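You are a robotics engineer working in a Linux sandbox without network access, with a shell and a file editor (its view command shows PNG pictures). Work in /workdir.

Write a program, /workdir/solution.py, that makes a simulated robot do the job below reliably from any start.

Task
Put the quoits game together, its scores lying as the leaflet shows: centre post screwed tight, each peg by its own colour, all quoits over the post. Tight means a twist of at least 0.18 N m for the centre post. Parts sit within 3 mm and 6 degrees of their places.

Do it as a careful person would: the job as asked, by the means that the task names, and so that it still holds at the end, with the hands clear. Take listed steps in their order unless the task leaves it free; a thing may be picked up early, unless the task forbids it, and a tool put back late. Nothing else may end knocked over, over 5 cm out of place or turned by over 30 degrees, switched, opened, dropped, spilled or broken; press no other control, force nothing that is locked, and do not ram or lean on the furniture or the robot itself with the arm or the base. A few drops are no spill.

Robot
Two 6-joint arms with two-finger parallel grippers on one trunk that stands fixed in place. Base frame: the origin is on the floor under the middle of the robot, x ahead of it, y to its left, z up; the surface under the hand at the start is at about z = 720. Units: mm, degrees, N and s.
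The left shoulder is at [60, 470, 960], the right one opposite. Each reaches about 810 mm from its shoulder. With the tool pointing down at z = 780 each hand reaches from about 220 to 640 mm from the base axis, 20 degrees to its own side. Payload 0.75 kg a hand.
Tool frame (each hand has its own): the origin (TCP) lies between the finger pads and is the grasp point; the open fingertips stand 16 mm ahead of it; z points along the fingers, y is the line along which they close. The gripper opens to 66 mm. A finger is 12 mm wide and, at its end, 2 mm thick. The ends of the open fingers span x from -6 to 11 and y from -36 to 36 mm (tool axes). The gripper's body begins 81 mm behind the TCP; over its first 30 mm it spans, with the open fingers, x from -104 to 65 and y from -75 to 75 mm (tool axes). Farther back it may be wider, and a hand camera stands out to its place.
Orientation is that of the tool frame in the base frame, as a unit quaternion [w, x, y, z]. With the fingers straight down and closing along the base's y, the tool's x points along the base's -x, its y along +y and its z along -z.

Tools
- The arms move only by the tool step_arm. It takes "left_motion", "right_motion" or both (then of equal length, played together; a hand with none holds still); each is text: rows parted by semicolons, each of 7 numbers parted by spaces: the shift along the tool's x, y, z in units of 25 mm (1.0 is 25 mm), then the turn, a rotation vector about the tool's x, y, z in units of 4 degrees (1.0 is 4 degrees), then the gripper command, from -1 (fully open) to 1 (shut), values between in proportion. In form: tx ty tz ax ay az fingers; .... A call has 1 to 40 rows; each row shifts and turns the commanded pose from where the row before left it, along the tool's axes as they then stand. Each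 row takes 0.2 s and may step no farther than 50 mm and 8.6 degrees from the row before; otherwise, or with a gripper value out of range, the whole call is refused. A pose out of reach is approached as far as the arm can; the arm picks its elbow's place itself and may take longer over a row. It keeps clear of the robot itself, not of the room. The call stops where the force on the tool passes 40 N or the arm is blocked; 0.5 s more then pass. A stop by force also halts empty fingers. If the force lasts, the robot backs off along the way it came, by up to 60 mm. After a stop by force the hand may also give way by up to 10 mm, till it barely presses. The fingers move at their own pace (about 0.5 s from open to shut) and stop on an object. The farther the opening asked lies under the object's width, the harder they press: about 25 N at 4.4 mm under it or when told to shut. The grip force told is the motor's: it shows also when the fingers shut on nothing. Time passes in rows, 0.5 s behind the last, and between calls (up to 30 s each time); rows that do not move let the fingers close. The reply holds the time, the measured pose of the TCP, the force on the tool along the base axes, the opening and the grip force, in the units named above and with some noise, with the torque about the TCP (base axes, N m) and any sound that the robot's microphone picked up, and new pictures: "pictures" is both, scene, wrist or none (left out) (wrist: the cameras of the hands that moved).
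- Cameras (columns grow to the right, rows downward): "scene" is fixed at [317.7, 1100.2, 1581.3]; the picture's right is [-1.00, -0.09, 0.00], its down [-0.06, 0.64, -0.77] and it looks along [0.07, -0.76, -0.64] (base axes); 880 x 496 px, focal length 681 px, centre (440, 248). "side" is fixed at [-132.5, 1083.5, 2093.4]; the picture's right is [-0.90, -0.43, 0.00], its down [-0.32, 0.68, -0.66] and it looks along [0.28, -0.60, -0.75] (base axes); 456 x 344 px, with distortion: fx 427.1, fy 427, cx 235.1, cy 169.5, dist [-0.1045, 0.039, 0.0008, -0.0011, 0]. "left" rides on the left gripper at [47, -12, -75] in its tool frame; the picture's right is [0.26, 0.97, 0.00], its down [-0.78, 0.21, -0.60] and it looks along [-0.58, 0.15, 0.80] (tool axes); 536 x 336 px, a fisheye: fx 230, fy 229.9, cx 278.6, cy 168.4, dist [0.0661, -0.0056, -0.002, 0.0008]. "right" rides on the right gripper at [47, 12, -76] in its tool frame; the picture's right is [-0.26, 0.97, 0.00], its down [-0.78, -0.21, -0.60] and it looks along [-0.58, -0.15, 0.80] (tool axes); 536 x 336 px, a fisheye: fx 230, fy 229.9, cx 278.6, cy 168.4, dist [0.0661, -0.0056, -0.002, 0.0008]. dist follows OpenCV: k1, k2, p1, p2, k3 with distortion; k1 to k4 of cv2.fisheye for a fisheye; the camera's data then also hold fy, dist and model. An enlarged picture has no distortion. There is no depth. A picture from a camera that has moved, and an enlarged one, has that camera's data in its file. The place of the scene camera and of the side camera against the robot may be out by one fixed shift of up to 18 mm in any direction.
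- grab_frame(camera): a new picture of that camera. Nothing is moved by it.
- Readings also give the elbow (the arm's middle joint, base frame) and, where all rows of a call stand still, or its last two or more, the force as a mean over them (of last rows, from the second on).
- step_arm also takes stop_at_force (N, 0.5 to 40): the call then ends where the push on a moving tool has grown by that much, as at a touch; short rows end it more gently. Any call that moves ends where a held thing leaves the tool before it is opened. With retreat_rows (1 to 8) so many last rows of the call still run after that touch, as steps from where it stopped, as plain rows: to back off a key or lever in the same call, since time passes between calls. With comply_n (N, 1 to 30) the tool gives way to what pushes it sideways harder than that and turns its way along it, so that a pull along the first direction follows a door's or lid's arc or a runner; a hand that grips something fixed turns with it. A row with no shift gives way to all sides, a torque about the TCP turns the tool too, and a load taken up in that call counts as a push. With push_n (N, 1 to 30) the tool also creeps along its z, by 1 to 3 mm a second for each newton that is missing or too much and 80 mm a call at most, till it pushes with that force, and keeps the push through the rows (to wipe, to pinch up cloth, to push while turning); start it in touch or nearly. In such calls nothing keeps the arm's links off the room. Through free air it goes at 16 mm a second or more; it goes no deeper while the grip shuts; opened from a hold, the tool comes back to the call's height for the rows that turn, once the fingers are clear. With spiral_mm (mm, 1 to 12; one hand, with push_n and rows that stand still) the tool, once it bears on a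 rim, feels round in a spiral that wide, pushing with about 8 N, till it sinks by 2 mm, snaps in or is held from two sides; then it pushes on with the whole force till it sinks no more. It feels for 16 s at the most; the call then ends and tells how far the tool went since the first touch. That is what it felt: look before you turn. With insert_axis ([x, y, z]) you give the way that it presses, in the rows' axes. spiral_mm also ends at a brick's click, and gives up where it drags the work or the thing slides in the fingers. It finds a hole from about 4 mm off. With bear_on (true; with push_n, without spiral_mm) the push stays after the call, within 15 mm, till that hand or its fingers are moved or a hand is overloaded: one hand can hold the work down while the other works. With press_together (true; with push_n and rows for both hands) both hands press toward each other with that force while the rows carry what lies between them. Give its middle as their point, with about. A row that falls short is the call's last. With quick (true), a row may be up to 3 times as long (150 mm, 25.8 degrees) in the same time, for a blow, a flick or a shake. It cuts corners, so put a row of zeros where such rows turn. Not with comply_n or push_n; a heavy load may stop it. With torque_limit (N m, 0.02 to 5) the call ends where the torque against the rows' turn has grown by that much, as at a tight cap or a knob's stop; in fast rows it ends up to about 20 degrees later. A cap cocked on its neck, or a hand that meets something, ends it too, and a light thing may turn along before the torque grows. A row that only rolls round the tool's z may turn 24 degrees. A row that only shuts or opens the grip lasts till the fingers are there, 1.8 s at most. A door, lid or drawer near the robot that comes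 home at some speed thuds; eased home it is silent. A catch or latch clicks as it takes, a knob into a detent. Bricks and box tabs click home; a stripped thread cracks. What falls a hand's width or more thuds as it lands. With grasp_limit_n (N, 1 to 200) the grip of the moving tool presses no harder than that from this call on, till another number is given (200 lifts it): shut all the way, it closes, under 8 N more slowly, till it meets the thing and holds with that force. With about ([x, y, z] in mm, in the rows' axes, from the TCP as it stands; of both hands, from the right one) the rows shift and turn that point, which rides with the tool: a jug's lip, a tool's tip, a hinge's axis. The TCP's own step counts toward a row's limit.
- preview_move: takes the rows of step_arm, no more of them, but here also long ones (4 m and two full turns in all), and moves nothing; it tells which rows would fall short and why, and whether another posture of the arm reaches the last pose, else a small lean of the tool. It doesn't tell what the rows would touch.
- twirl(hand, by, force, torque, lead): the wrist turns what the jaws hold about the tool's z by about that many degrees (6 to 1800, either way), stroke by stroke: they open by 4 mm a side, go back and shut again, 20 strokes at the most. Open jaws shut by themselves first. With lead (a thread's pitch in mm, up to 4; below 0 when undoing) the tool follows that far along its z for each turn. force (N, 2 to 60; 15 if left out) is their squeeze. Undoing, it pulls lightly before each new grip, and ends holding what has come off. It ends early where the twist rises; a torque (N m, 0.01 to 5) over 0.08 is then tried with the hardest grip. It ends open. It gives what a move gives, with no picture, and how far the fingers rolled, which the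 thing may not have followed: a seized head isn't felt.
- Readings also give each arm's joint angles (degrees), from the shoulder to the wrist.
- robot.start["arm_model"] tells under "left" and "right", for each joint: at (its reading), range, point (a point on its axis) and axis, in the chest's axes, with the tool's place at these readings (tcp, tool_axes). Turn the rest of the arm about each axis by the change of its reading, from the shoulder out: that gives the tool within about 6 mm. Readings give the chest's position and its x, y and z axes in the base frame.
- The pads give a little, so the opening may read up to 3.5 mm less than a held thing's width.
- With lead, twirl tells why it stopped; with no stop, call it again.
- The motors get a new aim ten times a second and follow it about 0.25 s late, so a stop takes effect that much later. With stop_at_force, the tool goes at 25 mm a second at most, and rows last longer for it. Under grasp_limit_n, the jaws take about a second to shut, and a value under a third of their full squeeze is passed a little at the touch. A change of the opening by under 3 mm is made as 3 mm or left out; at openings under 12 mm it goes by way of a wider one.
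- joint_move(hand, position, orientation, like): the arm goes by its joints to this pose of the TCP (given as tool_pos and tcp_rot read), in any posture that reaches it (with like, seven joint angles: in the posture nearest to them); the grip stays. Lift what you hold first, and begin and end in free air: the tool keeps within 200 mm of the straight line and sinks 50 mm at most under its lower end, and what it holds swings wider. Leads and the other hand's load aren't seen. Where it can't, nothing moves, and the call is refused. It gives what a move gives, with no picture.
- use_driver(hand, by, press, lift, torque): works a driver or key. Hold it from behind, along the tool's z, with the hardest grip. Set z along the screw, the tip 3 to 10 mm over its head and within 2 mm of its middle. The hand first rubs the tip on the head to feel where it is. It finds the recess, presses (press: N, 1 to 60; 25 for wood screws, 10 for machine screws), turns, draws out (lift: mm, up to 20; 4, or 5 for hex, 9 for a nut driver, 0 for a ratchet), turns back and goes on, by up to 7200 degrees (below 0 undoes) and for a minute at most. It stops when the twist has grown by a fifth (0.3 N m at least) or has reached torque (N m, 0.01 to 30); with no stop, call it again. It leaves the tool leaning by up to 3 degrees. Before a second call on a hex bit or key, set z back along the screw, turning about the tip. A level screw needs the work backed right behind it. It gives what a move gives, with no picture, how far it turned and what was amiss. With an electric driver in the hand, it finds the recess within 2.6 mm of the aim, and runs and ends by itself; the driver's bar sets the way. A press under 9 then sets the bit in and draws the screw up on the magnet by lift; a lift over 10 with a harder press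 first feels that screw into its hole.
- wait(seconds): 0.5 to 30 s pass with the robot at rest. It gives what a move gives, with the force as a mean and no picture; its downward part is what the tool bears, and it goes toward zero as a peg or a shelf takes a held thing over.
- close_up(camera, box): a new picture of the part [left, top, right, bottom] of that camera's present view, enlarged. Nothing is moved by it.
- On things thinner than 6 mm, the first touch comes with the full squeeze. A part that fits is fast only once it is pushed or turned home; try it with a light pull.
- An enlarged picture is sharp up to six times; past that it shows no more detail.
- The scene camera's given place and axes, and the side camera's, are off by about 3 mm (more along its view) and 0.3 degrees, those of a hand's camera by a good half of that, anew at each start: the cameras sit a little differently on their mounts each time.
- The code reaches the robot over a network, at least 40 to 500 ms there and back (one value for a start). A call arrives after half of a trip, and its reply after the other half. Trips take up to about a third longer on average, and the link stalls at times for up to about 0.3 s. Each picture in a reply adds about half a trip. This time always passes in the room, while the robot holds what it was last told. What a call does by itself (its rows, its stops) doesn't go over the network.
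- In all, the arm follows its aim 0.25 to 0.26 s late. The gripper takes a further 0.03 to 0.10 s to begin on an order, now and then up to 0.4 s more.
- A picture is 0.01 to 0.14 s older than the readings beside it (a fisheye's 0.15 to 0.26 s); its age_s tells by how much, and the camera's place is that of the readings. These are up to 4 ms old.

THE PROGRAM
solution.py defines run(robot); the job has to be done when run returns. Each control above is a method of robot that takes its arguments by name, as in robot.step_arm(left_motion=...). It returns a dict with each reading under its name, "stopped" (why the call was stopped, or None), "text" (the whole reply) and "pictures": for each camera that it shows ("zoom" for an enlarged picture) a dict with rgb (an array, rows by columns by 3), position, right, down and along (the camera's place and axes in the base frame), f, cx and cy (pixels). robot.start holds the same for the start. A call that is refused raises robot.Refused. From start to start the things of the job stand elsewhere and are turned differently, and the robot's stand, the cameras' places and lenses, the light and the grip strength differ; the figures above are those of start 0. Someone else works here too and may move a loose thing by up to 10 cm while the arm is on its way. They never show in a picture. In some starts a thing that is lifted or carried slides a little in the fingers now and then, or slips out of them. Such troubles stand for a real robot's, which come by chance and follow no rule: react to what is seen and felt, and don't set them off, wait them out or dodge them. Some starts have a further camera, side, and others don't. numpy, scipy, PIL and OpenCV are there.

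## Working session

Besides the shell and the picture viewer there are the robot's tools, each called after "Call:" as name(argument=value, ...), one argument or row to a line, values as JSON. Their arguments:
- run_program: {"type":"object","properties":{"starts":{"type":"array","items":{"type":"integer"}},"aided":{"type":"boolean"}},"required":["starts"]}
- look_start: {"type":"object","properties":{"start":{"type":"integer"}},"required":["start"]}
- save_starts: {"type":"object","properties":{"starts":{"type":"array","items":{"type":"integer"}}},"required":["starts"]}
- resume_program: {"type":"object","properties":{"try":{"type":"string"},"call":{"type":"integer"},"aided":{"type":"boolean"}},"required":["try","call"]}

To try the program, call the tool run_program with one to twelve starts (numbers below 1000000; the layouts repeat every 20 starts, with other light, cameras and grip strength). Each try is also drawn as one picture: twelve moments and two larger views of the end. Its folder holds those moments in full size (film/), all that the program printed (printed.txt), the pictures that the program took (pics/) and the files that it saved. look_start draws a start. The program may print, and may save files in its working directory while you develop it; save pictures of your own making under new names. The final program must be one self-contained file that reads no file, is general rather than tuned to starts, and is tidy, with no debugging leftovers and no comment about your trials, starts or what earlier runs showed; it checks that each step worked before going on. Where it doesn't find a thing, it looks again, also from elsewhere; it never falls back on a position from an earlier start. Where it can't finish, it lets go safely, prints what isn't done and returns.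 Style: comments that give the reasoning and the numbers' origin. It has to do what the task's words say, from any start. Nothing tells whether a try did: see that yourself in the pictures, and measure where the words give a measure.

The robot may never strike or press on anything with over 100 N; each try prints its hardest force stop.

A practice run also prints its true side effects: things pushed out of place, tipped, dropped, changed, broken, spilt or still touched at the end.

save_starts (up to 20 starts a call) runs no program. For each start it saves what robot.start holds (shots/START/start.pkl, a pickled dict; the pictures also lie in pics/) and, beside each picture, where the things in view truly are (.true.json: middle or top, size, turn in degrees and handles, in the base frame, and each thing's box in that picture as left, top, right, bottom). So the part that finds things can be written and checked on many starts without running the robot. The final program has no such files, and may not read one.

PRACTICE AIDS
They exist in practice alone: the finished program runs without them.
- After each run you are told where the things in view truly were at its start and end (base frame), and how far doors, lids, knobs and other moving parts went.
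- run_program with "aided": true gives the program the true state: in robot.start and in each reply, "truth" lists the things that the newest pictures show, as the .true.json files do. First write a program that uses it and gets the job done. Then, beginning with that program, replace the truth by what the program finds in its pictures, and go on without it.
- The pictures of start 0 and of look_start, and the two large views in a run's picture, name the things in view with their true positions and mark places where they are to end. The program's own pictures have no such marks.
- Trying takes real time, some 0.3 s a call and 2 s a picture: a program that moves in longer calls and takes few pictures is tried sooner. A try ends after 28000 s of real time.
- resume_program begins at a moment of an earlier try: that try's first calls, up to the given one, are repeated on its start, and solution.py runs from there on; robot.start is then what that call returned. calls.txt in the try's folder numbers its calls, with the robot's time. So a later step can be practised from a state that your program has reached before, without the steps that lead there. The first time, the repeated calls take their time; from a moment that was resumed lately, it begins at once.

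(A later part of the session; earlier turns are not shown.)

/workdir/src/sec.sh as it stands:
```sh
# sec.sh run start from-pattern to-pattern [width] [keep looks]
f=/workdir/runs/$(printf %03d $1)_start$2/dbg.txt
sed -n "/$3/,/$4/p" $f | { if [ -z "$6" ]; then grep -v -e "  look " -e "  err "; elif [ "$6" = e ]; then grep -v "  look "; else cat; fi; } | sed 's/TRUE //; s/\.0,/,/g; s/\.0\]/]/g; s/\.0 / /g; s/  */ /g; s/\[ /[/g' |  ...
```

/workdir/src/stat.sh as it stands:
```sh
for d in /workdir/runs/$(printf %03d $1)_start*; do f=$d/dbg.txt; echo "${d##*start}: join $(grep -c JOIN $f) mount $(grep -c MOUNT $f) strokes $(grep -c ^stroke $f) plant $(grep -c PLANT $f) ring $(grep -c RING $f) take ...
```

Call:
run_program(
  starts=[3,13,15,4,8,16,17,20,21,22,25,26],
  aided=true,
)

```text
start 3: the program ran to its end; ended at 1397 s after 663 calls; force stops 0; side effects: none; picture: runs/028_start3/film.png
truly, at the start (base frame, mm): lower cross bar middle [519.0, 17.0, 739.0], turned 9.0 degrees; upper cross bar middle [552.0, -201.0, 732.0], turned -2.0 degrees; red quoit peg middle [531.0, 310.0, 772.0], turned -89.0 degrees; blue quoit peg middle [529.0, 414.0, 772.0], turned -89.0 degrees; green quoit peg middle [532.0, 258.0, 772.0], turned -89.0 degrees; yellow quoit peg middle [530.0, 362.0, 772.0], turned -89.0 degrees; rope quoit middle [324.0, -359.0, 727.0], turned 163.0 degrees; rope quoit middle [504.0, -323.0, 727.0], turned 147.0 degrees; rope quoit middle [692.0, -387.0, 727.0], turned -97.0 degrees; centre post middle [384.0, 137.0, 733.0], turned 51.0 degrees
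truly, at the end (base frame, mm): lower cross bar middle [346.0, 88.0, 739.0], turned -50.0 degrees; upper cross bar middle [346.0, 88.0, 732.0], turned 41.0 degrees; red quoit peg middle [270.0, 179.0, 770.0], turned -76.0 degrees; blue quoit peg middle [422.0, -2.0, 770.0], turned -83.0 degrees; green quoit peg middle [436.0, 165.0, 770.0], turned -171.0 degrees; yellow quoit peg middle [257.0, 12.0, 770.0], turned -152.0 degrees; rope quoit middle [346.0, 87.0, 751.0], turned 99.0 degrees; rope quoit middle [346.0, 89.0, 765.0], turned -113.0 degrees; rope quoit middle [345.0, 87.0, 779.0], turned -42.0 degrees; centre post middle [346.0, 88.0, 795.0], turned -102.0 degrees
red peg: the lower bar is not where it was
The game is put together.
The post took a twist of about 0.26 N m.

start 13: the program ran to its end; ended at 1131 s after 487 calls; force stops 0; side effects: none; picture: runs/028_start13/film.png
truly, at the start (base frame, mm): lower cross bar middle [352.0, 237.0, 739.0], turned -11.0 degrees; upper cross bar middle [358.0, -66.0, 732.0], turned 3.0 degrees; red quoit peg middle [491.0, 404.0, 772.0], turned -91.0 degrees; blue quoit peg middle [492.0, 508.0, 772.0], turned -91.0 degrees; green quoit peg middle [490.0, 352.0, 772.0], turned -91.0 degrees; yellow quoit peg middle [492.0, 456.0, 772.0], turned -91.0 degrees; rope quoit middle [295.0, -252.0, 727.0], turned 0.0 degrees; rope quoit middle [417.0, -264.0, 727.0], turned -22.0 degrees; rope quoit middle [561.0, -226.0, 727.0], turned -95.0 degrees; centre post middle [334.0, 429.0, 733.0], turned -96.0 degrees; leaflet middle [644.0, 111.0, 853.0], turned -99.0 degrees
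truly, at the end (base frame, mm): lower cross bar middle [343.0, 111.0, 739.0], turned -47.0 degrees; upper cross bar middle [344.0, 111.0, 732.0], turned 43.0 degrees; red quoit peg middle [263.0, 197.0, 770.0], turned -47.0 degrees; blue quoit peg middle [425.0, 25.0, 771.0], turned -84.0 degrees; green quoit peg middle [431.0, 191.0, 770.0], turned -109.0 degrees; yellow quoit peg middle [257.0, 31.0, 770.0], turned -154.0 degrees; rope quoit middle [345.0, 110.0, 751.0], turned 118.0 degrees; rope quoit middle [342.0, 111.0, 765.0], turned -70.0 degrees; rope quoit middle [344.0, 109.0, 779.0], turned -112.0 degrees; centre post middle [343.0, 111.0, 795.0], turned -77.0 degrees
The game is put together.
The post took a twist of about 0.41 N m.

start 15: the program ran to its end; ended at 971 s after 510 calls; force stops 0; side effects: none; picture: runs/028_start15/film.png
truly, at the start (base frame, mm): lower cross bar middle [546.0, -23.0, 739.0], turned 88.0 degrees; upper cross bar middle [459.0, -223.0, 732.0], turned -177.0 degrees; red quoit peg middle [510.0, 234.0, 772.0], turned -89.0 degrees; blue quoit peg middle [508.0, 338.0, 772.0], turned -89.0 degrees; green quoit peg middle [511.0, 182.0, 772.0], turned -89.0 degrees; yellow quoit peg middle [509.0, 286.0, 772.0], turned -89.0 degrees; rope quoit middle [325.0, -463.0, 727.0], turned 33.0 degrees; rope quoit middle [336.0, -326.0, 727.0], turned -77.0 degrees; rope quoit middle [489.0, -370.0, 727.0], turned 106.0 degrees; centre post middle [379.0, 99.0, 733.0], turned -138.0 degrees
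truly, at the end (base frame, mm): lower cross bar middle [380.0, 67.0, 739.0], turned -2.0 degrees; upper cross bar middle [380.0, 67.0, 732.0], turned 88.0 degrees; red quoit peg middle [262.0, 72.0, 770.0], turned -60.0 degrees; blue quoit peg middle [497.0, 65.0, 771.0], turned -79.0 degrees; green quoit peg middle [383.0, 185.0, 770.0], turned -104.0 degrees; yellow quoit peg middle [377.0, -50.0, 770.0], turned -73.0 degrees; rope quoit middle [379.0, 66.0, 751.0], turned -11.0 degrees; rope quoit middle [382.0, 66.0, 765.0], turned 55.0 degrees; rope quoit middle [380.0, 69.0, 779.0], turned -137.0 degrees; centre post middle [380.0, 67.0, 795.0], turned 64.0 degrees
upper bar: the upper bar is not where it was
quoit 3: the lower bar is not where it was
The game is put together.
The post took a twist of about 0.32 N m.

start 4: the program ran to its end; ended at 1183 s after 544 calls; force stops 0; side effects: none; picture: runs/028_start4/film.png
truly, at the start (base frame, mm): lower cross bar middle [347.0, 73.0, 739.0], turned -169.0 degrees; upper cross bar middle [354.0, -65.0, 732.0], turned 8.0 degrees; red quoit peg middle [350.0, 436.0, 772.0], turned -83.0 degrees; blue quoit peg middle [338.0, 539.0, 772.0], turned -83.0 degrees; green quoit peg middle [356.0, 384.0, 772.0], turned -83.0 degrees; yellow quoit peg middle [344.0, 487.0, 772.0], turned -83.0 degrees; rope quoit middle [225.0, -282.0, 727.0], turned -31.0 degrees; rope quoit middle [352.0, -216.0, 727.0], turned -42.0 degrees; rope quoit middle [651.0, -110.0, 727.0], turned -34.0 degrees; centre post middle [267.0, 270.0, 733.0], turned -44.0 degrees; leaflet middle [626.0, 228.0, 853.0], turned -84.0 degrees
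truly, at the end (base frame, mm): lower cross bar middle [338.0, 126.0, 739.0], turned 129.0 degrees; upper cross bar middle [338.0, 126.0, 732.0], turned -141.0 degrees; red quoit peg middle [410.0, 35.0, 771.0], turned -58.0 degrees; blue quoit peg middle [264.0, 218.0, 770.0], turned 136.0 degrees; green quoit peg middle [245.0, 53.0, 770.0], turned -134.0 degrees; yellow quoit peg middle [430.0, 200.0, 770.0], turned -116.0 degrees; rope quoit middle [338.0, 127.0, 751.0], turned -141.0 degrees; rope quoit middle [340.0, 127.0, 765.0], turned 72.0 degrees; rope quoit middle [337.0, 128.0, 779.0], turned 19.0 degrees; centre post middle [338.0, 126.0, 795.0], turned -89.0 degrees
The game is put together.
The post took a twist of about 0.32 N m.

start 8: the program ran to its end; ended at 1154 s after 553 calls; force stops 0; side effects: none; picture: runs/028_start8/film.png
truly, at the start (base frame, mm): lower cross bar middle [453.0, 261.0, 739.0], turned -88.0 degrees; upper cross bar middle [492.0, -28.0, 732.0], turned -9.0 degrees; red quoit peg middle [539.0, 345.0, 772.0], turned -96.0 degrees; blue quoit peg middle [549.0, 448.0, 772.0], turned -96.0 degrees; green quoit peg middle [534.0, 293.0, 772.0], turned -96.0 degrees; yellow quoit peg middle [544.0, 396.0, 772.0], turned -96.0 degrees; rope quoit middle [282.0, -295.0, 727.0], turned -99.0 degrees; rope quoit middle [378.0, -173.0, 727.0], turned -43.0 degrees; rope quoit middle [542.0, -243.0, 727.0], turned -48.0 degrees; centre post middle [338.0, 220.0, 733.0], turned -85.0 degrees
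truly, at the end (base frame, mm): lower cross bar middle [360.0, 100.0, 739.0], turned -45.0 degrees; upper cross bar middle [360.0, 100.0, 732.0], turned 46.0 degrees; red quoit peg middle [277.0, 183.0, 770.0], turned -66.0 degrees; blue quoit peg middle [443.0, 18.0, 771.0], turned -57.0 degrees; green quoit peg middle [442.0, 184.0, 770.0], turned -122.0 degrees; yellow quoit peg middle [278.0, 16.0, 770.0], turned -138.0 degrees; rope quoit middle [360.0, 97.0, 751.0], turned 170.0 degrees; rope quoit middle [360.0, 98.0, 765.0], turned 46.0 degrees; rope quoit middle [361.0, 101.0, 779.0], turned 42.0 degrees; centre post middle [360.0, 100.0, 795.0], turned -90.0 degrees
centre post: the lower bar is not where it was
The game is put together.
The post took a twist of about 0.33 N m.

start 16: the program ran to its end; ended at 1091 s after 549 calls; force stops 0; side effects: none; picture: runs/028_start16/film.png
truly, at the start (base frame, mm): lower cross bar middle [294.0, 91.0, 739.0], turned 102.0 degrees; upper cross bar middle [497.0, 146.0, 732.0], turned -142.0 degrees; red quoit peg middle [493.0, 359.0, 772.0], turned -84.0 degrees; blue quoit peg middle [483.0, 462.0, 772.0], turned -84.0 degrees; green quoit peg middle [499.0, 307.0, 772.0], turned -84.0 degrees; yellow quoit peg middle [488.0, 410.0, 772.0], turned -84.0 degrees; rope quoit middle [309.0, -131.0, 727.0], turned 8.0 degrees; rope quoit middle [509.0, -386.0, 727.0], turned 39.0 degrees; rope quoit middle [656.0, -200.0, 727.0], turned 93.0 degrees; centre post middle [403.0, 302.0, 733.0], turned 176.0 degrees
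truly, at the end (base frame, mm): lower cross bar middle [340.0, 96.0, 739.0], turned 134.0 degrees; upper cross bar middle [340.0, 96.0, 732.0], turned -136.0 degrees; red quoit peg middle [421.0, 11.0, 771.0], turned -55.0 degrees; blue quoit peg middle [258.0, 181.0, 770.0], turned -69.0 degrees; green quoit peg middle [255.0, 14.0, 770.0], turned -131.0 degrees; yellow quoit peg middle [424.0, 178.0, 770.0], turned -101.0 degrees; rope quoit middle [340.0, 96.0, 751.0], turned -68.0 degrees; rope quoit middle [341.0, 97.0, 765.0], turned 158.0 degrees; rope quoit middle [340.0, 95.0, 779.0], turned 121.0 degrees; centre post middle [340.0, 96.0, 795.0], turned -82.0 degrees
quoit 3: the quoit 3 is not where it was
The game is put together.
The post took a twist of about 0.36 N m.

start 17: the program ran to its end; ended at 964 s after 483 calls; force stops 0; side effects: none; picture: runs/028_start17/film.png
truly, at the start (base frame, mm): lower cross bar middle [357.0, 94.0, 739.0], turned -123.0 degrees; upper cross bar middle [517.0, 183.0, 732.0], turned 101.0 degrees; red quoit peg middle [479.0, 434.0, 772.0], turned -84.0 degrees; blue quoit peg middle [469.0, 538.0, 772.0], turned -84.0 degrees; green quoit peg middle [484.0, 383.0, 772.0], turned -84.0 degrees; yellow quoit peg middle [474.0, 486.0, 772.0], turned -84.0 degrees; rope quoit middle [327.0, -257.0, 727.0], turned 20.0 degrees; rope quoit middle [500.0, -274.0, 727.0], turned -166.0 degrees; rope quoit middle [633.0, -174.0, 727.0], turned -62.0 degrees; centre post middle [291.0, 388.0, 733.0], turned -4.0 degrees; leaflet middle [717.0, 268.0, 853.0], turned -80.0 degrees
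truly, at the end (base frame, mm): lower cross bar middle [356.0, 101.0, 739.0], turned -122.0 degrees; upper cross bar middle [356.0, 101.0, 732.0], turned -32.0 degrees; red quoit peg middle [418.0, 201.0, 770.0], turned -43.0 degrees; blue quoit peg middle [292.0, 2.0, 770.0], turned 123.0 degrees; green quoit peg middle [455.0, 40.0, 771.0], turned -175.0 degrees; yellow quoit peg middle [255.0, 165.0, 770.0], turned -145.0 degrees; rope quoit middle [356.0, 102.0, 751.0], turned -56.0 degrees; rope quoit middle [354.0, 102.0, 765.0], turned 162.0 degrees; rope quoit middle [355.0, 99.0, 779.0], turned -34.0 degrees; centre post middle [356.0, 101.0, 795.0], turned 105.0 degrees
The game is put together.
The post took a twist of about 0.35 N m.

start 20: the program ran to its end; ended at 1145 s after 574 calls; force stops 0; side effects: none; picture: runs/028_start20/film.png
truly, at the start (base frame, mm): lower cross bar middle [368.0, 209.0, 739.0], turned 39.0 degrees; upper cross bar middle [477.0, -68.0, 732.0], turned 92.0 degrees; red quoit peg middle [531.0, 349.0, 772.0], turned -91.0 degrees; blue quoit peg middle [531.0, 453.0, 772.0], turned -91.0 degrees; green quoit peg middle [530.0, 297.0, 772.0], turned -91.0 degrees; yellow quoit peg middle [531.0, 401.0, 772.0], turned -91.0 degrees; rope quoit middle [300.0, -295.0, 727.0], turned -121.0 degrees; rope quoit middle [420.0, -275.0, 727.0], turned -90.0 degrees; rope quoit middle [560.0, -363.0, 727.0], turned 111.0 degrees; centre post middle [328.0, 406.0, 733.0], turned 123.0 degrees
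truly, at the end (base frame, mm): lower cross bar middle [413.0, 202.0, 739.0], turned 178.0 degrees; upper cross bar middle [413.0, 202.0, 732.0], turned -91.0 degrees; red quoit peg middle [531.0, 198.0, 770.0], turned -18.0 degrees; blue quoit peg middle [296.0, 206.0, 770.0], turned 147.0 degrees; green quoit peg middle [410.0, 84.0, 770.0], turned -123.0 degrees; yellow quoit peg middle [415.0, 320.0, 770.0], turned -95.0 degrees; rope quoit middle [414.0, 205.0, 751.0], turned 101.0 degrees; rope quoit middle [415.0, 202.0, 765.0], turned -91.0 degrees; rope quoit middle [416.0, 202.0, 779.0], turned -115.0 degrees; centre post middle [413.0, 202.0, 795.0], turned -137.0 degrees
quoit 1: the quoit 1 is not where it was
The game is put together.
The post took a twist of about 0.35 N m.

start 21: the program ran to its end; ended at 1490 s after 683 calls; force stops 0; side effects: none; picture: runs/028_start21/film.png
truly, at the start (base frame, mm): lower cross bar middle [373.0, 15.0, 739.0], turned -63.0 degrees; upper cross bar middle [534.0, -21.0, 732.0], turned -87.0 degrees; red quoit peg middle [462.0, 355.0, 772.0], turned -87.0 degrees; blue quoit peg middle [457.0, 459.0, 772.0], turned -87.0 degrees; green quoit peg middle [465.0, 303.0, 772.0], turned -87.0 degrees; yellow quoit peg middle [460.0, 407.0, 772.0], turned -87.0 degrees; rope quoit middle [354.0, -358.0, 727.0], turned -113.0 degrees; rope quoit middle [478.0, -234.0, 727.0], turned 104.0 degrees; rope quoit middle [656.0, -194.0, 727.0], turned 22.0 degrees; centre post middle [299.0, 205.0, 733.0], turned -168.0 degrees; leaflet middle [721.0, 145.0, 853.0], turned -86.0 degrees
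truly, at the end (base frame, mm): lower cross bar middle [369.0, 66.0, 739.0], turned -49.0 degrees; upper cross bar middle [369.0, 66.0, 732.0], turned 42.0 degrees; red quoit peg middle [291.0, 155.0, 770.0], turned -53.0 degrees; blue quoit peg middle [442.0, -18.0, 779.0], turned -62.0 degrees; green quoit peg middle [456.0, 146.0, 770.0], turned -170.0 degrees; yellow quoit peg middle [281.0, -12.0, 770.0], turned -141.0 degrees; rope quoit middle [366.0, 64.0, 751.0], turned -177.0 degrees; rope quoit middle [367.0, 65.0, 765.0], turned -155.0 degrees; rope quoit middle [368.0, 67.0, 779.0], turned 48.0 degrees; centre post middle [369.0, 66.0, 795.0], turned -88.0 degrees
upper bar: the lower bar is not where it was
Not in place: blue peg.
The post took a twist of about 0.31 N m.

start 22: the program ran to its end; ended at 1048 s after 489 calls; force stops 0; side effects: none; picture: runs/028_start22/film.png
truly, at the start (base frame, mm): lower cross bar middle [362.0, 70.0, 739.0], turned -100.0 degrees; upper cross bar middle [583.0, 70.0, 732.0], turned -83.0 degrees; red quoit peg middle [539.0, 367.0, 772.0], turned -90.0 degrees; blue quoit peg middle [540.0, 471.0, 772.0], turned -90.0 degrees; green quoit peg middle [539.0, 315.0, 772.0], turned -90.0 degrees; yellow quoit peg middle [540.0, 419.0, 772.0], turned -90.0 degrees; rope quoit middle [319.0, -220.0, 727.0], turned 108.0 degrees; rope quoit middle [483.0, -191.0, 727.0], turned 55.0 degrees; rope quoit middle [636.0, -292.0, 727.0], turned 161.0 degrees; centre post middle [330.0, 311.0, 733.0], turned -77.0 degrees
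truly, at the end (base frame, mm): lower cross bar middle [350.0, 88.0, 739.0], turned -48.0 degrees; upper cross bar middle [351.0, 88.0, 732.0], turned 42.0 degrees; red quoit peg middle [272.0, 176.0, 770.0], turned -62.0 degrees; blue quoit peg middle [428.0, -1.0, 771.0], turned -83.0 degrees; green quoit peg middle [438.0, 167.0, 770.0], turned -110.0 degrees; yellow quoit peg middle [263.0, 10.0, 770.0], turned -139.0 degrees; rope quoit middle [351.0, 88.0, 751.0], turned -150.0 degrees; rope quoit middle [352.0, 87.0, 765.0], turned 21.0 degrees; rope quoit middle [352.0, 88.0, 779.0], turned 173.0 degrees; centre post middle [350.0, 88.0, 795.0], turned 58.0 degrees
The game is put together.
The post took a twist of about 0.29 N m.

start 25: the program ran to its end; ended at 1407 s after 611 calls; force stops 0; side effects: none; picture: runs/028_start25/film.png
truly, at the start (base frame, mm): lower cross bar middle [436.0, 135.0, 739.0], turned 2.0 degrees; upper cross bar middle [241.0, -92.0, 732.0], turned -90.0 degrees; red quoit peg middle [487.0, 319.0, 772.0], turned -88.0 degrees; blue quoit peg middle [484.0, 423.0, 772.0], turned -88.0 degrees; green quoit peg middle [489.0, 267.0, 772.0], turned -88.0 degrees; yellow quoit peg middle [485.0, 371.0, 772.0], turned -88.0 degrees; rope quoit middle [397.0, -21.0, 727.0], turned 23.0 degrees; rope quoit middle [473.0, -163.0, 727.0], turned -86.0 degrees; rope quoit middle [579.0, -313.0, 727.0], turned 165.0 degrees; centre post middle [344.0, 348.0, 733.0], turned -171.0 degrees
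truly, at the end (base frame, mm): lower cross bar middle [401.0, 173.0, 739.0], turned -1.0 degrees; upper cross bar middle [401.0, 173.0, 732.0], turned 89.0 degrees; red quoit peg middle [283.0, 176.0, 770.0], turned -42.0 degrees; blue quoit peg middle [519.0, 170.0, 770.0], turned 163.0 degrees; green quoit peg middle [404.0, 291.0, 770.0], turned -89.0 degrees; yellow quoit peg middle [398.0, 56.0, 770.0], turned -125.0 degrees; rope quoit middle [401.0, 172.0, 751.0], turned 95.0 degrees; rope quoit middle [402.0, 173.0, 765.0], turned -88.0 degrees; rope quoit middle [401.0, 172.0, 779.0], turned -91.0 degrees; centre post middle [401.0, 173.0, 795.0], turned 75.0 degrees
The game is put together.
The post took a twist of about 0.35 N m.

start 26: the program ran to its end; ended at 1489 s after 644 calls; force stops 0; side effects: none; picture: runs/028_start26/film.png
truly, at the start (base frame, mm): lower cross bar middle [383.0, 53.0, 739.0], turned 39.0 degrees; upper cross bar middle [419.0, -133.0, 732.0], turned 23.0 degrees; red quoit peg middle [458.0, 265.0, 772.0], turned -86.0 degrees; blue quoit peg middle [452.0, 368.0, 772.0], turned -86.0 degrees; green quoit peg middle [462.0, 213.0, 772.0], turned -86.0 degrees; yellow quoit peg middle [455.0, 316.0, 772.0], turned -86.0 degrees; rope quoit middle [298.0, -322.0, 727.0], turned -102.0 degrees; rope quoit middle [435.0, -350.0, 727.0], turned -40.0 degrees; rope quoit middle [716.0, -301.0, 727.0], turned 42.0 degrees; centre post middle [357.0, 279.0, 733.0], turned 11.0 degrees
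truly, at the end (base frame, mm): lower cross bar middle [376.0, 59.0, 739.0], turned 36.0 degrees; upper cross bar middle [376.0, 58.0, 732.0], turned 126.0 degrees; red quoit peg middle [280.0, -10.0, 770.0], turned -79.0 degrees; blue quoit peg middle [471.0, 128.0, 770.0], turned -51.0 degrees; green quoit peg middle [307.0, 154.0, 770.0], turned -170.0 degrees; yellow quoit peg middle [443.0, -36.0, 771.0], turned 180.0 degrees; rope quoit middle [379.0, 59.0, 751.0], turned 66.0 degrees; rope quoit middle [376.0, 59.0, 765.0], turned 100.0 degrees; rope quoit middle [376.0, 60.0, 779.0], turned 122.0 degrees; centre post middle [376.0, 59.0, 795.0], turned -173.0 degrees
upper bar: the bars don't go together
centre post: the left arm stopped: stopped in row 7 (left hand): the held thing left the tool; the commanded pose is now the measured one
quoit 1: the quoit 1 is not where it was
The game is put together.
The post took a twist of about 0.33 N m.
```

```bash
cd /workdir; sh src/stat.sh 28; sh src/sec.sh 28 21 "STEP blue peg" "STEP green" 150 | head -90
```

```text
13: join 1 mount 1 strokes 6 plant 4 ring 3 takes 11 errs 148 gates 0 steps 18 73 193 239 292 346 401 424 449  TWIST 0.36 TWIST 0.41  ENDS 99 1.0 94 0.79
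END 487 1130.8
15: join 1 mount 1 strokes 6 plant 4 ring 4 takes 13 errs 138 gates 0 steps 18 68 99 227 282 331 379 433 448 462 483  TWIST 0.25 TWIST 0.32  ENDS 99 1.0 95 0.73
END 510 971.4
16: join 1 mount 1 strokes 6 plant 4 ring 3 takes 14 errs 165 gates 0 steps 18 99 253 299 351 402 457 478 487 514  TWIST 0.28 TWIST 0.36  ENDS 99 1.0 96 0.73
ENDS 98 1.0 96 0.75
END 549 1090.7
17: join 1 mount 1 strokes 6 plant 4 ring 3 takes 11 errs 142 gates 0 steps 18 52 201 257 303 354 409 433 454  TWIST 0.35 TWIST 0.35  ENDS 99 0.99 98 0.78
ENDS 102 1.0 97 0.71
END 483 963.7
20: join 1 mount 1 strokes 6 plant 5 ring 3 takes 15 errs 173 gates 0 steps 18 76 196 246 295 347 415 445 471 521  TWIST 0.35 TWIST 0.32  ENDS 99 1.0 98 0.81
END 574 1144.8
21: join 1 mount 1 strokes 6 plant 8 ring 3 takes 12 errs 213 gates 1 steps 18 22 81 217 264 329 408 480 506 529 554 581 611 634 659  TWIST 0.27 TWIST 0.31  ENDS 97 1.0 98 0.73
END 683 1489.5
22: join 1 mount 1 strokes 6 plant 4 ring 3 takes 11 errs 130 gates 1 steps 18 72 210 259 308 359 412 436 457  TWIST 0.27 TWIST 0.29  ENDS 97 1.0 100 0.73
END 489 1048.4
25: join 1 mount 1 strokes 6 plant 4 ring 3 takes 16 errs 179 gates 0 steps 18 126 261 309 358 409 464 511 557  TWIST 0.32 TWIST 0.35  ENDS 94 1.0 99 0.73
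END 611 1407.0
26: join 6 mount 1 strokes 6 plant 6 ring 3 takes 14 errs 193 gates 0 steps 18 72 118 152 322 371 421 498 557 562 586 610  TWIST 0.28 TWIST 0.33  ENDS 94 1.0 101 0.73
ENDS 94 1.0 98 0.78
ENDS 99 1.0 101 0.73
END 644 1489.3
3: join 2 mount 1 strokes 6 plant 7 ring 3 takes 13 errs 194 gates 2 steps 18 107 285 297 340 390 466 523 544 566 590 611 635  TWIST 0.22 TWIST 0.26  ENDS 96 1.0 102 0.78
ENDS 96 1.0 103 0.82
END 663 1397.2
4: join 1 mount 1 strokes 6 plant 4 ring 3 takes 12 errs 171 gates 0 steps 18 76 235 287 337 387 441 466 490  TWIST 0.32 TWIST 0.3  ENDS 97 1.0 99 0.74
ENDS 101 0.99 99 0.77
END 544 1182.7
8: join 2 mount 1 strokes 6 plant 4 ring 3 takes 12 errs 162 gates 1 steps 18 113 216 262 312 364 413 466 492 517  TWIST 0.15 TWIST 0.32 TWIST 0.33  ENDS 100 1.0 98 0.69
END 553 1153.6
STEP blue peg call 264 clock 570.0
TAKE blue peg left 1.78 [-0.1 0.37 50.37 99.37 129.5 -17.52] [-8.26 28.09 112.05 30.82 41.75 -106.82]
closed 18.5 27.8 None
in hand [-0.37 0.07 -0.16 0.29 0.86 -0.11] 18.5
PLANT 12
 press 4 [2.6 -2.45 17.99 -0.15 -0.11 -0.06] [4.1, -5.1, 6.4]
 press 7 [1.85 -0.33 17.65 0.28 0.11 0.08] [-3.5, 3.8, 6.7]
 at [2.1 -1.46 17.64 -0.43 0.12 -0.03] [-6.2, 7.3, 1.3] 18.5
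PLANT -12
 press 4 [2.81 -1.61 17.27 -0.67 -0.21 0.78] [2.1, -1.3, 5.1]
 press 7 [2.13 0.46 17.23 -0.33 -0.07 0.82] [5, -5.9, 7.9]
 at [2.13 0.03 17. -0.7 -0.4 0.54] [-3.8, 4.6, 0.4] 18.5
 press 10 [1.67 1.66 17.01 0.06 -0.13 0.5 ] [-1.1, 1.8, 10]
 press 13 [1.64 2.32 16.81 -0.02 -0.2 0.5 ] [4, -5.2, 12.9]
 press 16 [-1.44 6.95 8.28 1.12 0.4 0.4 ] [-0.2, -0.2, 11.6]
 at [0.38 0.14 7.59 -4.83 -1.05 0.47] [3.9, -5.8, 3.7] 18.5
TAMP right [-0.16 2.63 102.71 -125.75 118.51 11. ]
 tamp 7 [2.1, 1.4, 4] 4.8
 blue quoit peg [444, -18, 779] yaw -59 tilt 10 [735, 823]
 tamp 13 [-3.3, -7.2, 5.5] 4.5
 blue quoit peg [443, -18, 779] yaw -60 tilt 10 [734, 823]
seated blue peg [0. 0. 0. 0. 0. 0.] 1
STEP green peg call 329 clock 707.6
STEP blue peg call 480 clock 1002.5
TAMP right [-0.18 2.63 102.71 -126.41 117.86 11.06]
 tamp 7 [-0.3, -1.8, 3] 5.6
 blue quoit peg [442, -18, 779] yaw -61 tilt 10 [734, 823]
 tamp 13 [1.9, -0.8, 6.9] 5.3
 blue quoit peg [442, -18, 779] yaw -61 tilt 10 [734, 823]
seated blue peg [0. 0. 0. 0. 0. 0.] 1
INSPECT upper bar [0.22 -0.03 -0.21 -0.29 -0.15 0.86] True 0
INSPECT centre post [0.05 0.11 -0.85 0.24 -0.3 -0. ] True 0
INSPECT red peg [0.22 0.13 0.46 0.08 -0.42 0. ] True 0
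INSPECT blue peg [0.6 -0.68 7.72 0.17 -8.93 0. ] True 0
INSPECT green peg [-1.09 -0.15 0.46 -0.73 -1. -0. ] True 0
INSPECT yellow peg [0.11 0.08 -2.35 1.75 0.21 -0. ] True 0
 red quoit peg [291, 155, 770] yaw -53 tilt 0 [727, 813]
 blue quoit peg [442, -18, 779] yaw -61 tilt 10 [734, 823]
 green quoit peg [456, 146, 770] yaw -170 tilt 0 [727, 813]
 yellow quoit peg [281, -13, 770] yaw -141 tilt 1 [727, 813]
 centre post [369, 66, 795] yaw -88 tilt 0 [744, 847]
STEP blue peg call 506 clock 1066.5
TAMP right [-0.19 2.63 102.71 -126.5 117.77 11.07]
 tamp 7 [-3.2, -2.9, 2.2] 3.9
 blue quoit peg [442, -18, 779] yaw -61 tilt 10 [734, 823]
 tamp 13 [-3.5, -6.2, 4.9] 3.9
 blue quoit peg [442, -18, 779] yaw -62 tilt 10 [734, 823]
seated blue peg [0. 0. 0. 0. 0. 0.] 1
INSPECT upper bar [0.18 0.09 -0.16 -0.09 -0.01 0.83] True 0
INSPECT centre post [-0.04 0.1 -0.68 0.23 -0.27 -0. ] True 0
INSPECT red peg [0.22 -0.1 0.75 0.1 -0.29 -0. ] True 0
INSPECT blue peg [0.71 -0.36 9.27 0.18 -9.63 -0. ] True 0
INSPECT green peg [-0.92 -0.04 0.48 -0.28 -1.5 -0. ] True 0
INSPECT yellow peg [0.69 0.27 -0.95 2.01 0.45 0. ] True 0
 red quoit peg [291, 155, 770] yaw -53 tilt 0 [727, 813]
 blue quoit peg [442, -18, 779] yaw -62 tilt 10 [734, 823]
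 green quoit peg [456, 146, 770] yaw -170 tilt 0 [727, 813]
 yellow quoit peg [281, -13, 770] yaw -141 tilt 1 [727, 813]
 centre post [369, 66, 795] yaw -88 tilt 0 [744, 847]
STEP quoit 3 call 529 clock 1123.5
TAKE quoit 3 right 2.15 [0.34 -0.59 11.26 -144.37 83.35 28.06] [7.79 29.5 124.02 32.65 39.89 -139.93]
closed 38.6 0.1 None
in hand [0.2 -0.06 -0.02 -0.01 0.73 0.01] 38.6
RING
 at [1.23 -2.44 -0.66 0.02 0.22 -0.46] [1.1, 1.7, 1.2] 39.2
seated quoit 3 [0. 0. 31. 0. 0. 0.] 0
STEP quoit 1 call 554 clock 1186.5
TAKE quoit 1 right 0.64 [0.68 -0.39 10.77 43.57 162.61 -4.58] [33.62 41.93 92.26 -16.27 41.63 75.42]
closed 43.1 0 None
in hand [0.6 -0.18 0.22 0.56 0.85 -0.12] 43.1
RING
 at [-1.15 1.6 0.79 -0.09 -0.07 -0.24] [2.4, 0.8, 0.8] 43.4
seated quoit 1 [0. 0. 45. 0. 0. 0.] 0
STEP quoit 2 call 581 clock 1248.2
TAKE quoit 2 right 2.15 [-0.59 -0.34 11.26 -41.04 153.16 7.98] [24.03 66.57 42.91 2.78 48.73 -7.43]
closed 38.1 0 None
in hand [2.05 -0.17 -0.03 -0.14 -0.62 0.06] 38.6
RING
 at [-0.34 0.71 0.43 0.21 -0.21 -0.32] [1.7, 2.6, 1.2] 39.5
seated quoit 2 [0. 0. 59. 0. 0. 0.] 0
STEP blue peg call 611 clock 1316.6
TAMP right [-0.19 2.63 102.71 -126.51 117.76 11.07]
 tamp 7 [-0.9, -1, 1.9] 4.8
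 blue quoit peg [442, -18, 779] yaw -62 tilt 10 [734, 823]
 tamp 13 [3.4, 0.5, 7.3] 4.2
 blue quoit peg [442, -18, 779] yaw -62 tilt 10 [734, 823]
seated blue peg [0. 0. 0. 0. 0. 0.] 1
INSPECT upper bar [0.09 -0.01 0.01 -0.42 0.18 0.9 ] True 0
INSPECT centre post [-0.11 -0.13 -0.93 -0.11 -0.1 -0. ] True 0
INSPECT red peg [0.19 -0.09 0.76 -0.14 -0.23 0. ] True 0
```

```bash
cd /workdir; sh src/sec.sh 28 26 "STEP upper" "STEP red" 150 | grep -v wind | head -70
```

```text
STEP upper bar call 18 clock 38.6
site False [385.31 50.59 719.28] 38.29
TAKE upper bar right 4.64 [-64.11 0. 21.02 179.01 0. 18.82] [48.37 33.69 109.91 -12.22 26.1 -143.52]
closed 43.4 33.2 None
in hand [-0.17 -0.36 -0.06 -0.45 0.2 0.33] 43.4
JOIN
 at [0.42 -2.42 25.16 -0.9 -1.26 0.59] [-1.4, -4.1, 2.8] 43.7
JOIN
 at [0.67 -2.22 24.86 -0.62 -1.04 0.49] [3.2, 2, 2.3] 43.4
JOIN
 at [0.55 -2.89 25.06 -0.62 -1.04 -0.06] [-9.7, -10.5, 4.8] 43.4
SETBACK the bars don't go together
STEP upper bar call 72 clock 175.3
site False [385.48 49.69 721.06] 38.18
JOIN
 at [0.54 -2.23 24.94 -0.75 -0.48 0.44] [-1.7, -4.6, 3.6] 43.4
JOIN
 at [-0.02 0.03 16.85 0.51 0.28 -0.21] [-7.9, -8.7, 0.6] 43.4
 at [0.34 -1. 11.48 -0.11 -4.37 0.29] [-7.1, -11.4, 10.1] 43.4
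JOIN
 at [-0.12 0.39 15.06 0.67 -0.05 -0.14] [-7.1, -8.8, 0.6] 43.4
 at [-0.16 -2.26 0.95 -0.3 -0.31 -0.01] [2.5, 0.9, 1.5] 43.4
seated upper bar [0.16 -0.23 -1.36 0.5 -0.15 0.02] 0
STEP centre post call 118 clock 287.7
ENDS 94 1 101 0.73
TAKE centre post left 0.11 [-6.51 0.01 77.23 163.12 -0.07 76.06] [55.77 30.63 137.31 -99.14 36.5 161.28]
closed 24.4 33.1 None
in hand [-0.39 0.17 -0.25 0.56 0.26 0.66] 24.4
SET DOWN centre post [390. 330. 0.]
TAKE centre post left 0 [-0. -0. 80. -46.59 173.87 0. ] [23.2 19.46 117.97 -0.3 42.5 23.42]
closed 24.4 33.4 None
SETBACK the left arm stopped: stopped in row 7 (left hand): the held thing left the tool; the commanded pose is now the measured one
STEP centre post call 152 clock 371.7
LOST centre post 0.0
SEEK lower bar 0
SEEK centre post 0
SEEK centre post 90
ENDS 94 1 98 0.78
TAKE centre post left 0 [-5.24 0. 54. 0.02 90. -0.02] [31.31 23.75 131.54 -6.64 22.19 -130.5 ]
closed 24.1 33.1 None
in hand [-0.12 0.02 0.5 0. -0.96 0.31] 24.1
SET DOWN centre post [404.6 325.75 13.14]
ENDS 99 1 101 0.73
TAKE centre post left 0.11 [-6.51 0.01 77.23 163.12 -0.07 76.06] [56.37 33.36 128.17 -72.16 42.6 152.14]
closed 24.4 33.6 None
in hand [-1. 0.05 0.84 -1.28 -0.03 -1.53] 24.4
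SET DOWN centre post [390. 330. 0.]
TAKE centre post left 0 [-0. -0. 80. -46.59 173.87 0. ] [22.94 19.39 118.19 -0.26 42.35 23.14]
closed 24.4 32.8 None
in hand [-0.93 0.02 0.74 -0.71 0.17 -0. ] 24.4
MOUNT
 at [0.22 0.22 3.99 0.05 -0.28 -0.02] [-0.1, -0.3, 1.2] 24.4
stroke 152.85 None 0.17 [2.3, -3.7, 12.7] 24.4
closed 24.4 33 None
stroke 451.92 None 0.2 [1.9, -2.7, 12.7] 24.4
closed 24.4 33.3 None
stroke 751.22 None 0.19 [-2, 2, 13.2] 24.4
closed 24.4 33 None
stroke 1050.48 None 0.11 [2.6, -2.9, 13.9] 24.4
closed 24.4 32.9 None
stroke 1350.29 None 0.17 [1.8, -2.9, 14.8] 24.4
closed 24.4 32.6 None
stroke 1399.29 None 0.19 [-2.5, 2.4, 16.2] 24.4
TWIST 0.28
closed 24.4 32.7 None
TWIST 0.33
seated centre post [0.32 0.07 -2.56 -0.09 0.5 -120.02] 0
STEP red peg call 322 clock 765.4
```

```bash
cd /workdir; sh src/sec.sh 28 21 "STEP blue peg call 264" "STEP green" 150 l | head -80; cat src/t_pegs.py
```

```text
STEP blue peg call 264 clock 570.0
TAKE blue peg left 1.78 [-0.1 0.37 50.37 99.37 129.5 -17.52] [-8.26 28.09 112.05 30.82 41.75 -106.82]
 look 267l blu:79/0.99 gre:64/0.97 yel:71/0.99 rac:32/1.00
 look 269l blu:90/1.00 yel:38/1.00 rac:30/1.00
 err [-0.33 1.19 2.05] [0.1 0.18 0.29]
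 err [-0.78 -0.13 -0.76] [-0.18 0.06 0.2 ]
 look 271l blu:90/1.00 yel:34/1.00 rac:30/1.00
 err [-0.49 -0.12 -0.98] [-0.14 -0.03 0.24]
 look 273l blu:86/0.95 yel:39/0.95 rac:40/0.85
 err [-0.23 0.49 -0.14] [-0.05 0.07 0.03]
closed 18.5 27.8 None
 look 276l blu:55/1.00 rac:30/1.00
in hand [-0.37 0.07 -0.16 0.29 0.86 -0.11] 18.5
PLANT 12
 look 278l low:62/1.00 blu:54/1.00 q1:66/0.95
 look 280l low:46/1.00 blu:56/1.00
 err [-1.89 -2.02 3.04] [0.01 -0.11 -0.73]
 err [0.6 1.58 -3.33] [0.39 0.12 0.09]
 err [0.1 1.92 -1.79] [0.07 0.04 0.31]
 err [1.7 1.25 -0.01] [-0.05 -0.36 -0.03]
 err [0.73 1.48 -1.09] [0.08 0.24 0.02]
 err [-1.62 -0.08 -1.28] [-0.06 0.12 -0.23]
 err [0.93 0.41 0.3 ] [-0.01 -0.25 -0.04]
 look 287l low:48/1.00 blu:48/0.56
 err [1.1 0.92 0.73] [0.72 0.49 -0.34]
 err [-0.55 -0.44 0.73] [-0.01 -0.15 -0.12]
 look 289l low:45/1.00 blu:56/1.00
 err [-0.62 0.11 0.3 ] [0.03 -0.19 -0.07]
 press 4 [2.6 -2.45 17.99 -0.15 -0.11 -0.06] [4.1, -5.1, 6.4]
 press 7 [1.85 -0.33 17.65 0.28 0.11 0.08] [-3.5, 3.8, 6.7]
 look 294l low:44/1.00 blu:56/0.95
 at [2.1 -1.46 17.64 -0.43 0.12 -0.03] [-6.2, 7.3, 1.3] 18.5
PLANT -12
 look 297l low:54/1.00 blu:57/1.00
 look 299l low:57/0.84 blu:55/1.00
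 err [1.85 -0.5 -0.18] [-0.08 -0.12 -0.05]
 err [0.41 -1.3 0.91] [-0.14 -0.07 0.19]
 err [-1.09 -0.13 -1.84] [-0.11 -0.33 -0.07]
 err [0.69 0.01 -0.88] [0.02 -0.01 0.11]
 look 303l low:58/0.84 blu:57/0.98
 err [0.92 0.26 -1.02] [0.08 -0.11 0.03]
 press 4 [2.81 -1.61 17.27 -0.67 -0.21 0.78] [2.1, -1.3, 5.1]
 press 7 [2.13 0.46 17.23 -0.33 -0.07 0.82] [5, -5.9, 7.9]
 look 308l low:45/1.00 blu:54/0.94
 at [2.13 0.03 17. -0.7 -0.4 0.54] [-3.8, 4.6, 0.4] 18.5
 press 10 [1.67 1.66 17.01 0.06 -0.13 0.5 ] [-1.1, 1.8, 10]
 press 13 [1.64 2.32 16.81 -0.02 -0.2 0.5 ] [4, -5.2, 12.9]
 press 16 [-1.44 6.95 8.28 1.12 0.4 0.4 ] [-0.2, -0.2, 11.6]
 look 313l low:38/1.00 blu:55/0.93
 at [0.38 0.14 7.59 -4.83 -1.05 0.47] [3.9, -5.8, 3.7] 18.5
 look 316l low:36/0.92 blu:81/1.00 q2:87/0.92
TAMP right [-0.16 2.63 102.71 -125.75 118.51 11. ]
 look 319r low:85/0.95 upp:52/1.00 red:50/1.00 blu:62/0.89 cen:101/1.00 q1:33/0.97 q2:98/0.97
 look 321r low:134/0.98 upp:61/1.00 blu:85/0.81 cen:110/1.00 q2:93/0.94
 err [-3.12 0.38 -1.41] [-0.21 0.54 -0.01]
 err [-0.5 0.77 0.23] [-0.04 -0.11 -0.14]
 look 323r low:141/0.96 upp:59/1.00 blu:78/0.90 cen:110/1.00 q2:98/0.94
 err [-0.22 0.53 0.07] [-0.04 -0.08 -0.13]
 err [-0.23 1.79 -7.22] [0.28 -0.16 0.14]
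 tamp 7 [2.1, 1.4, 4] 4.8
 blue quoit peg [444, -18, 779] yaw -59 tilt 10 [735, 823]
 err [1.57 3.39 -0.28] [0.66 -0.51 0.23]
 tamp 13 [-3.3, -7.2, 5.5] 4.5
 blue quoit peg [443, -18, 779] yaw -60 tilt 10 [734, 823]
 err [0.88 9.87 12.73] [1.75 -1.21 0.72]
 look 329r low:151/0.92 upp:64/1.00 blu:61/0.46! cen:108/1.00 q1:40/0.95 q2:97/0.98
seated blue peg [0. 0. 0. 0. 0. 0.] 1
STEP green peg call 329 clock 707.6
# per peg insertion: force read at each press and the true height
import sys,re,glob
for d in sorted(glob.glob('/workdir/runs/%03d_start*'%int(sys.argv[1]))):
    out=[]
    for l in open(d+'/dbg.txt'):
        w=l.replace('[',' ').replace(']',' ').replace(',',' ').split()
        if not w: continue
        if w[0]=='STEP' and w[2]=='peg': out.append('\n  '+w[1][:3]); on=1
        elif w[0]=='STEP': on=0
        elif w[0]=='PLANT': out.append('|%s'%w[1])
        elif w[0]=='press' and '-f' in sys.argv: out.append('%.0f@%.0f'%(float(w[10]),float(w[4])))
        elif w[0]=='at' and on: out.append('(%.0f)'%float(w[3]))
        elif w[0]=='SETBACK' and on: out.append('!'+w[2][:3])
    print(d[-7:],' '.join(out)[:int(sys.argv[2])])
```

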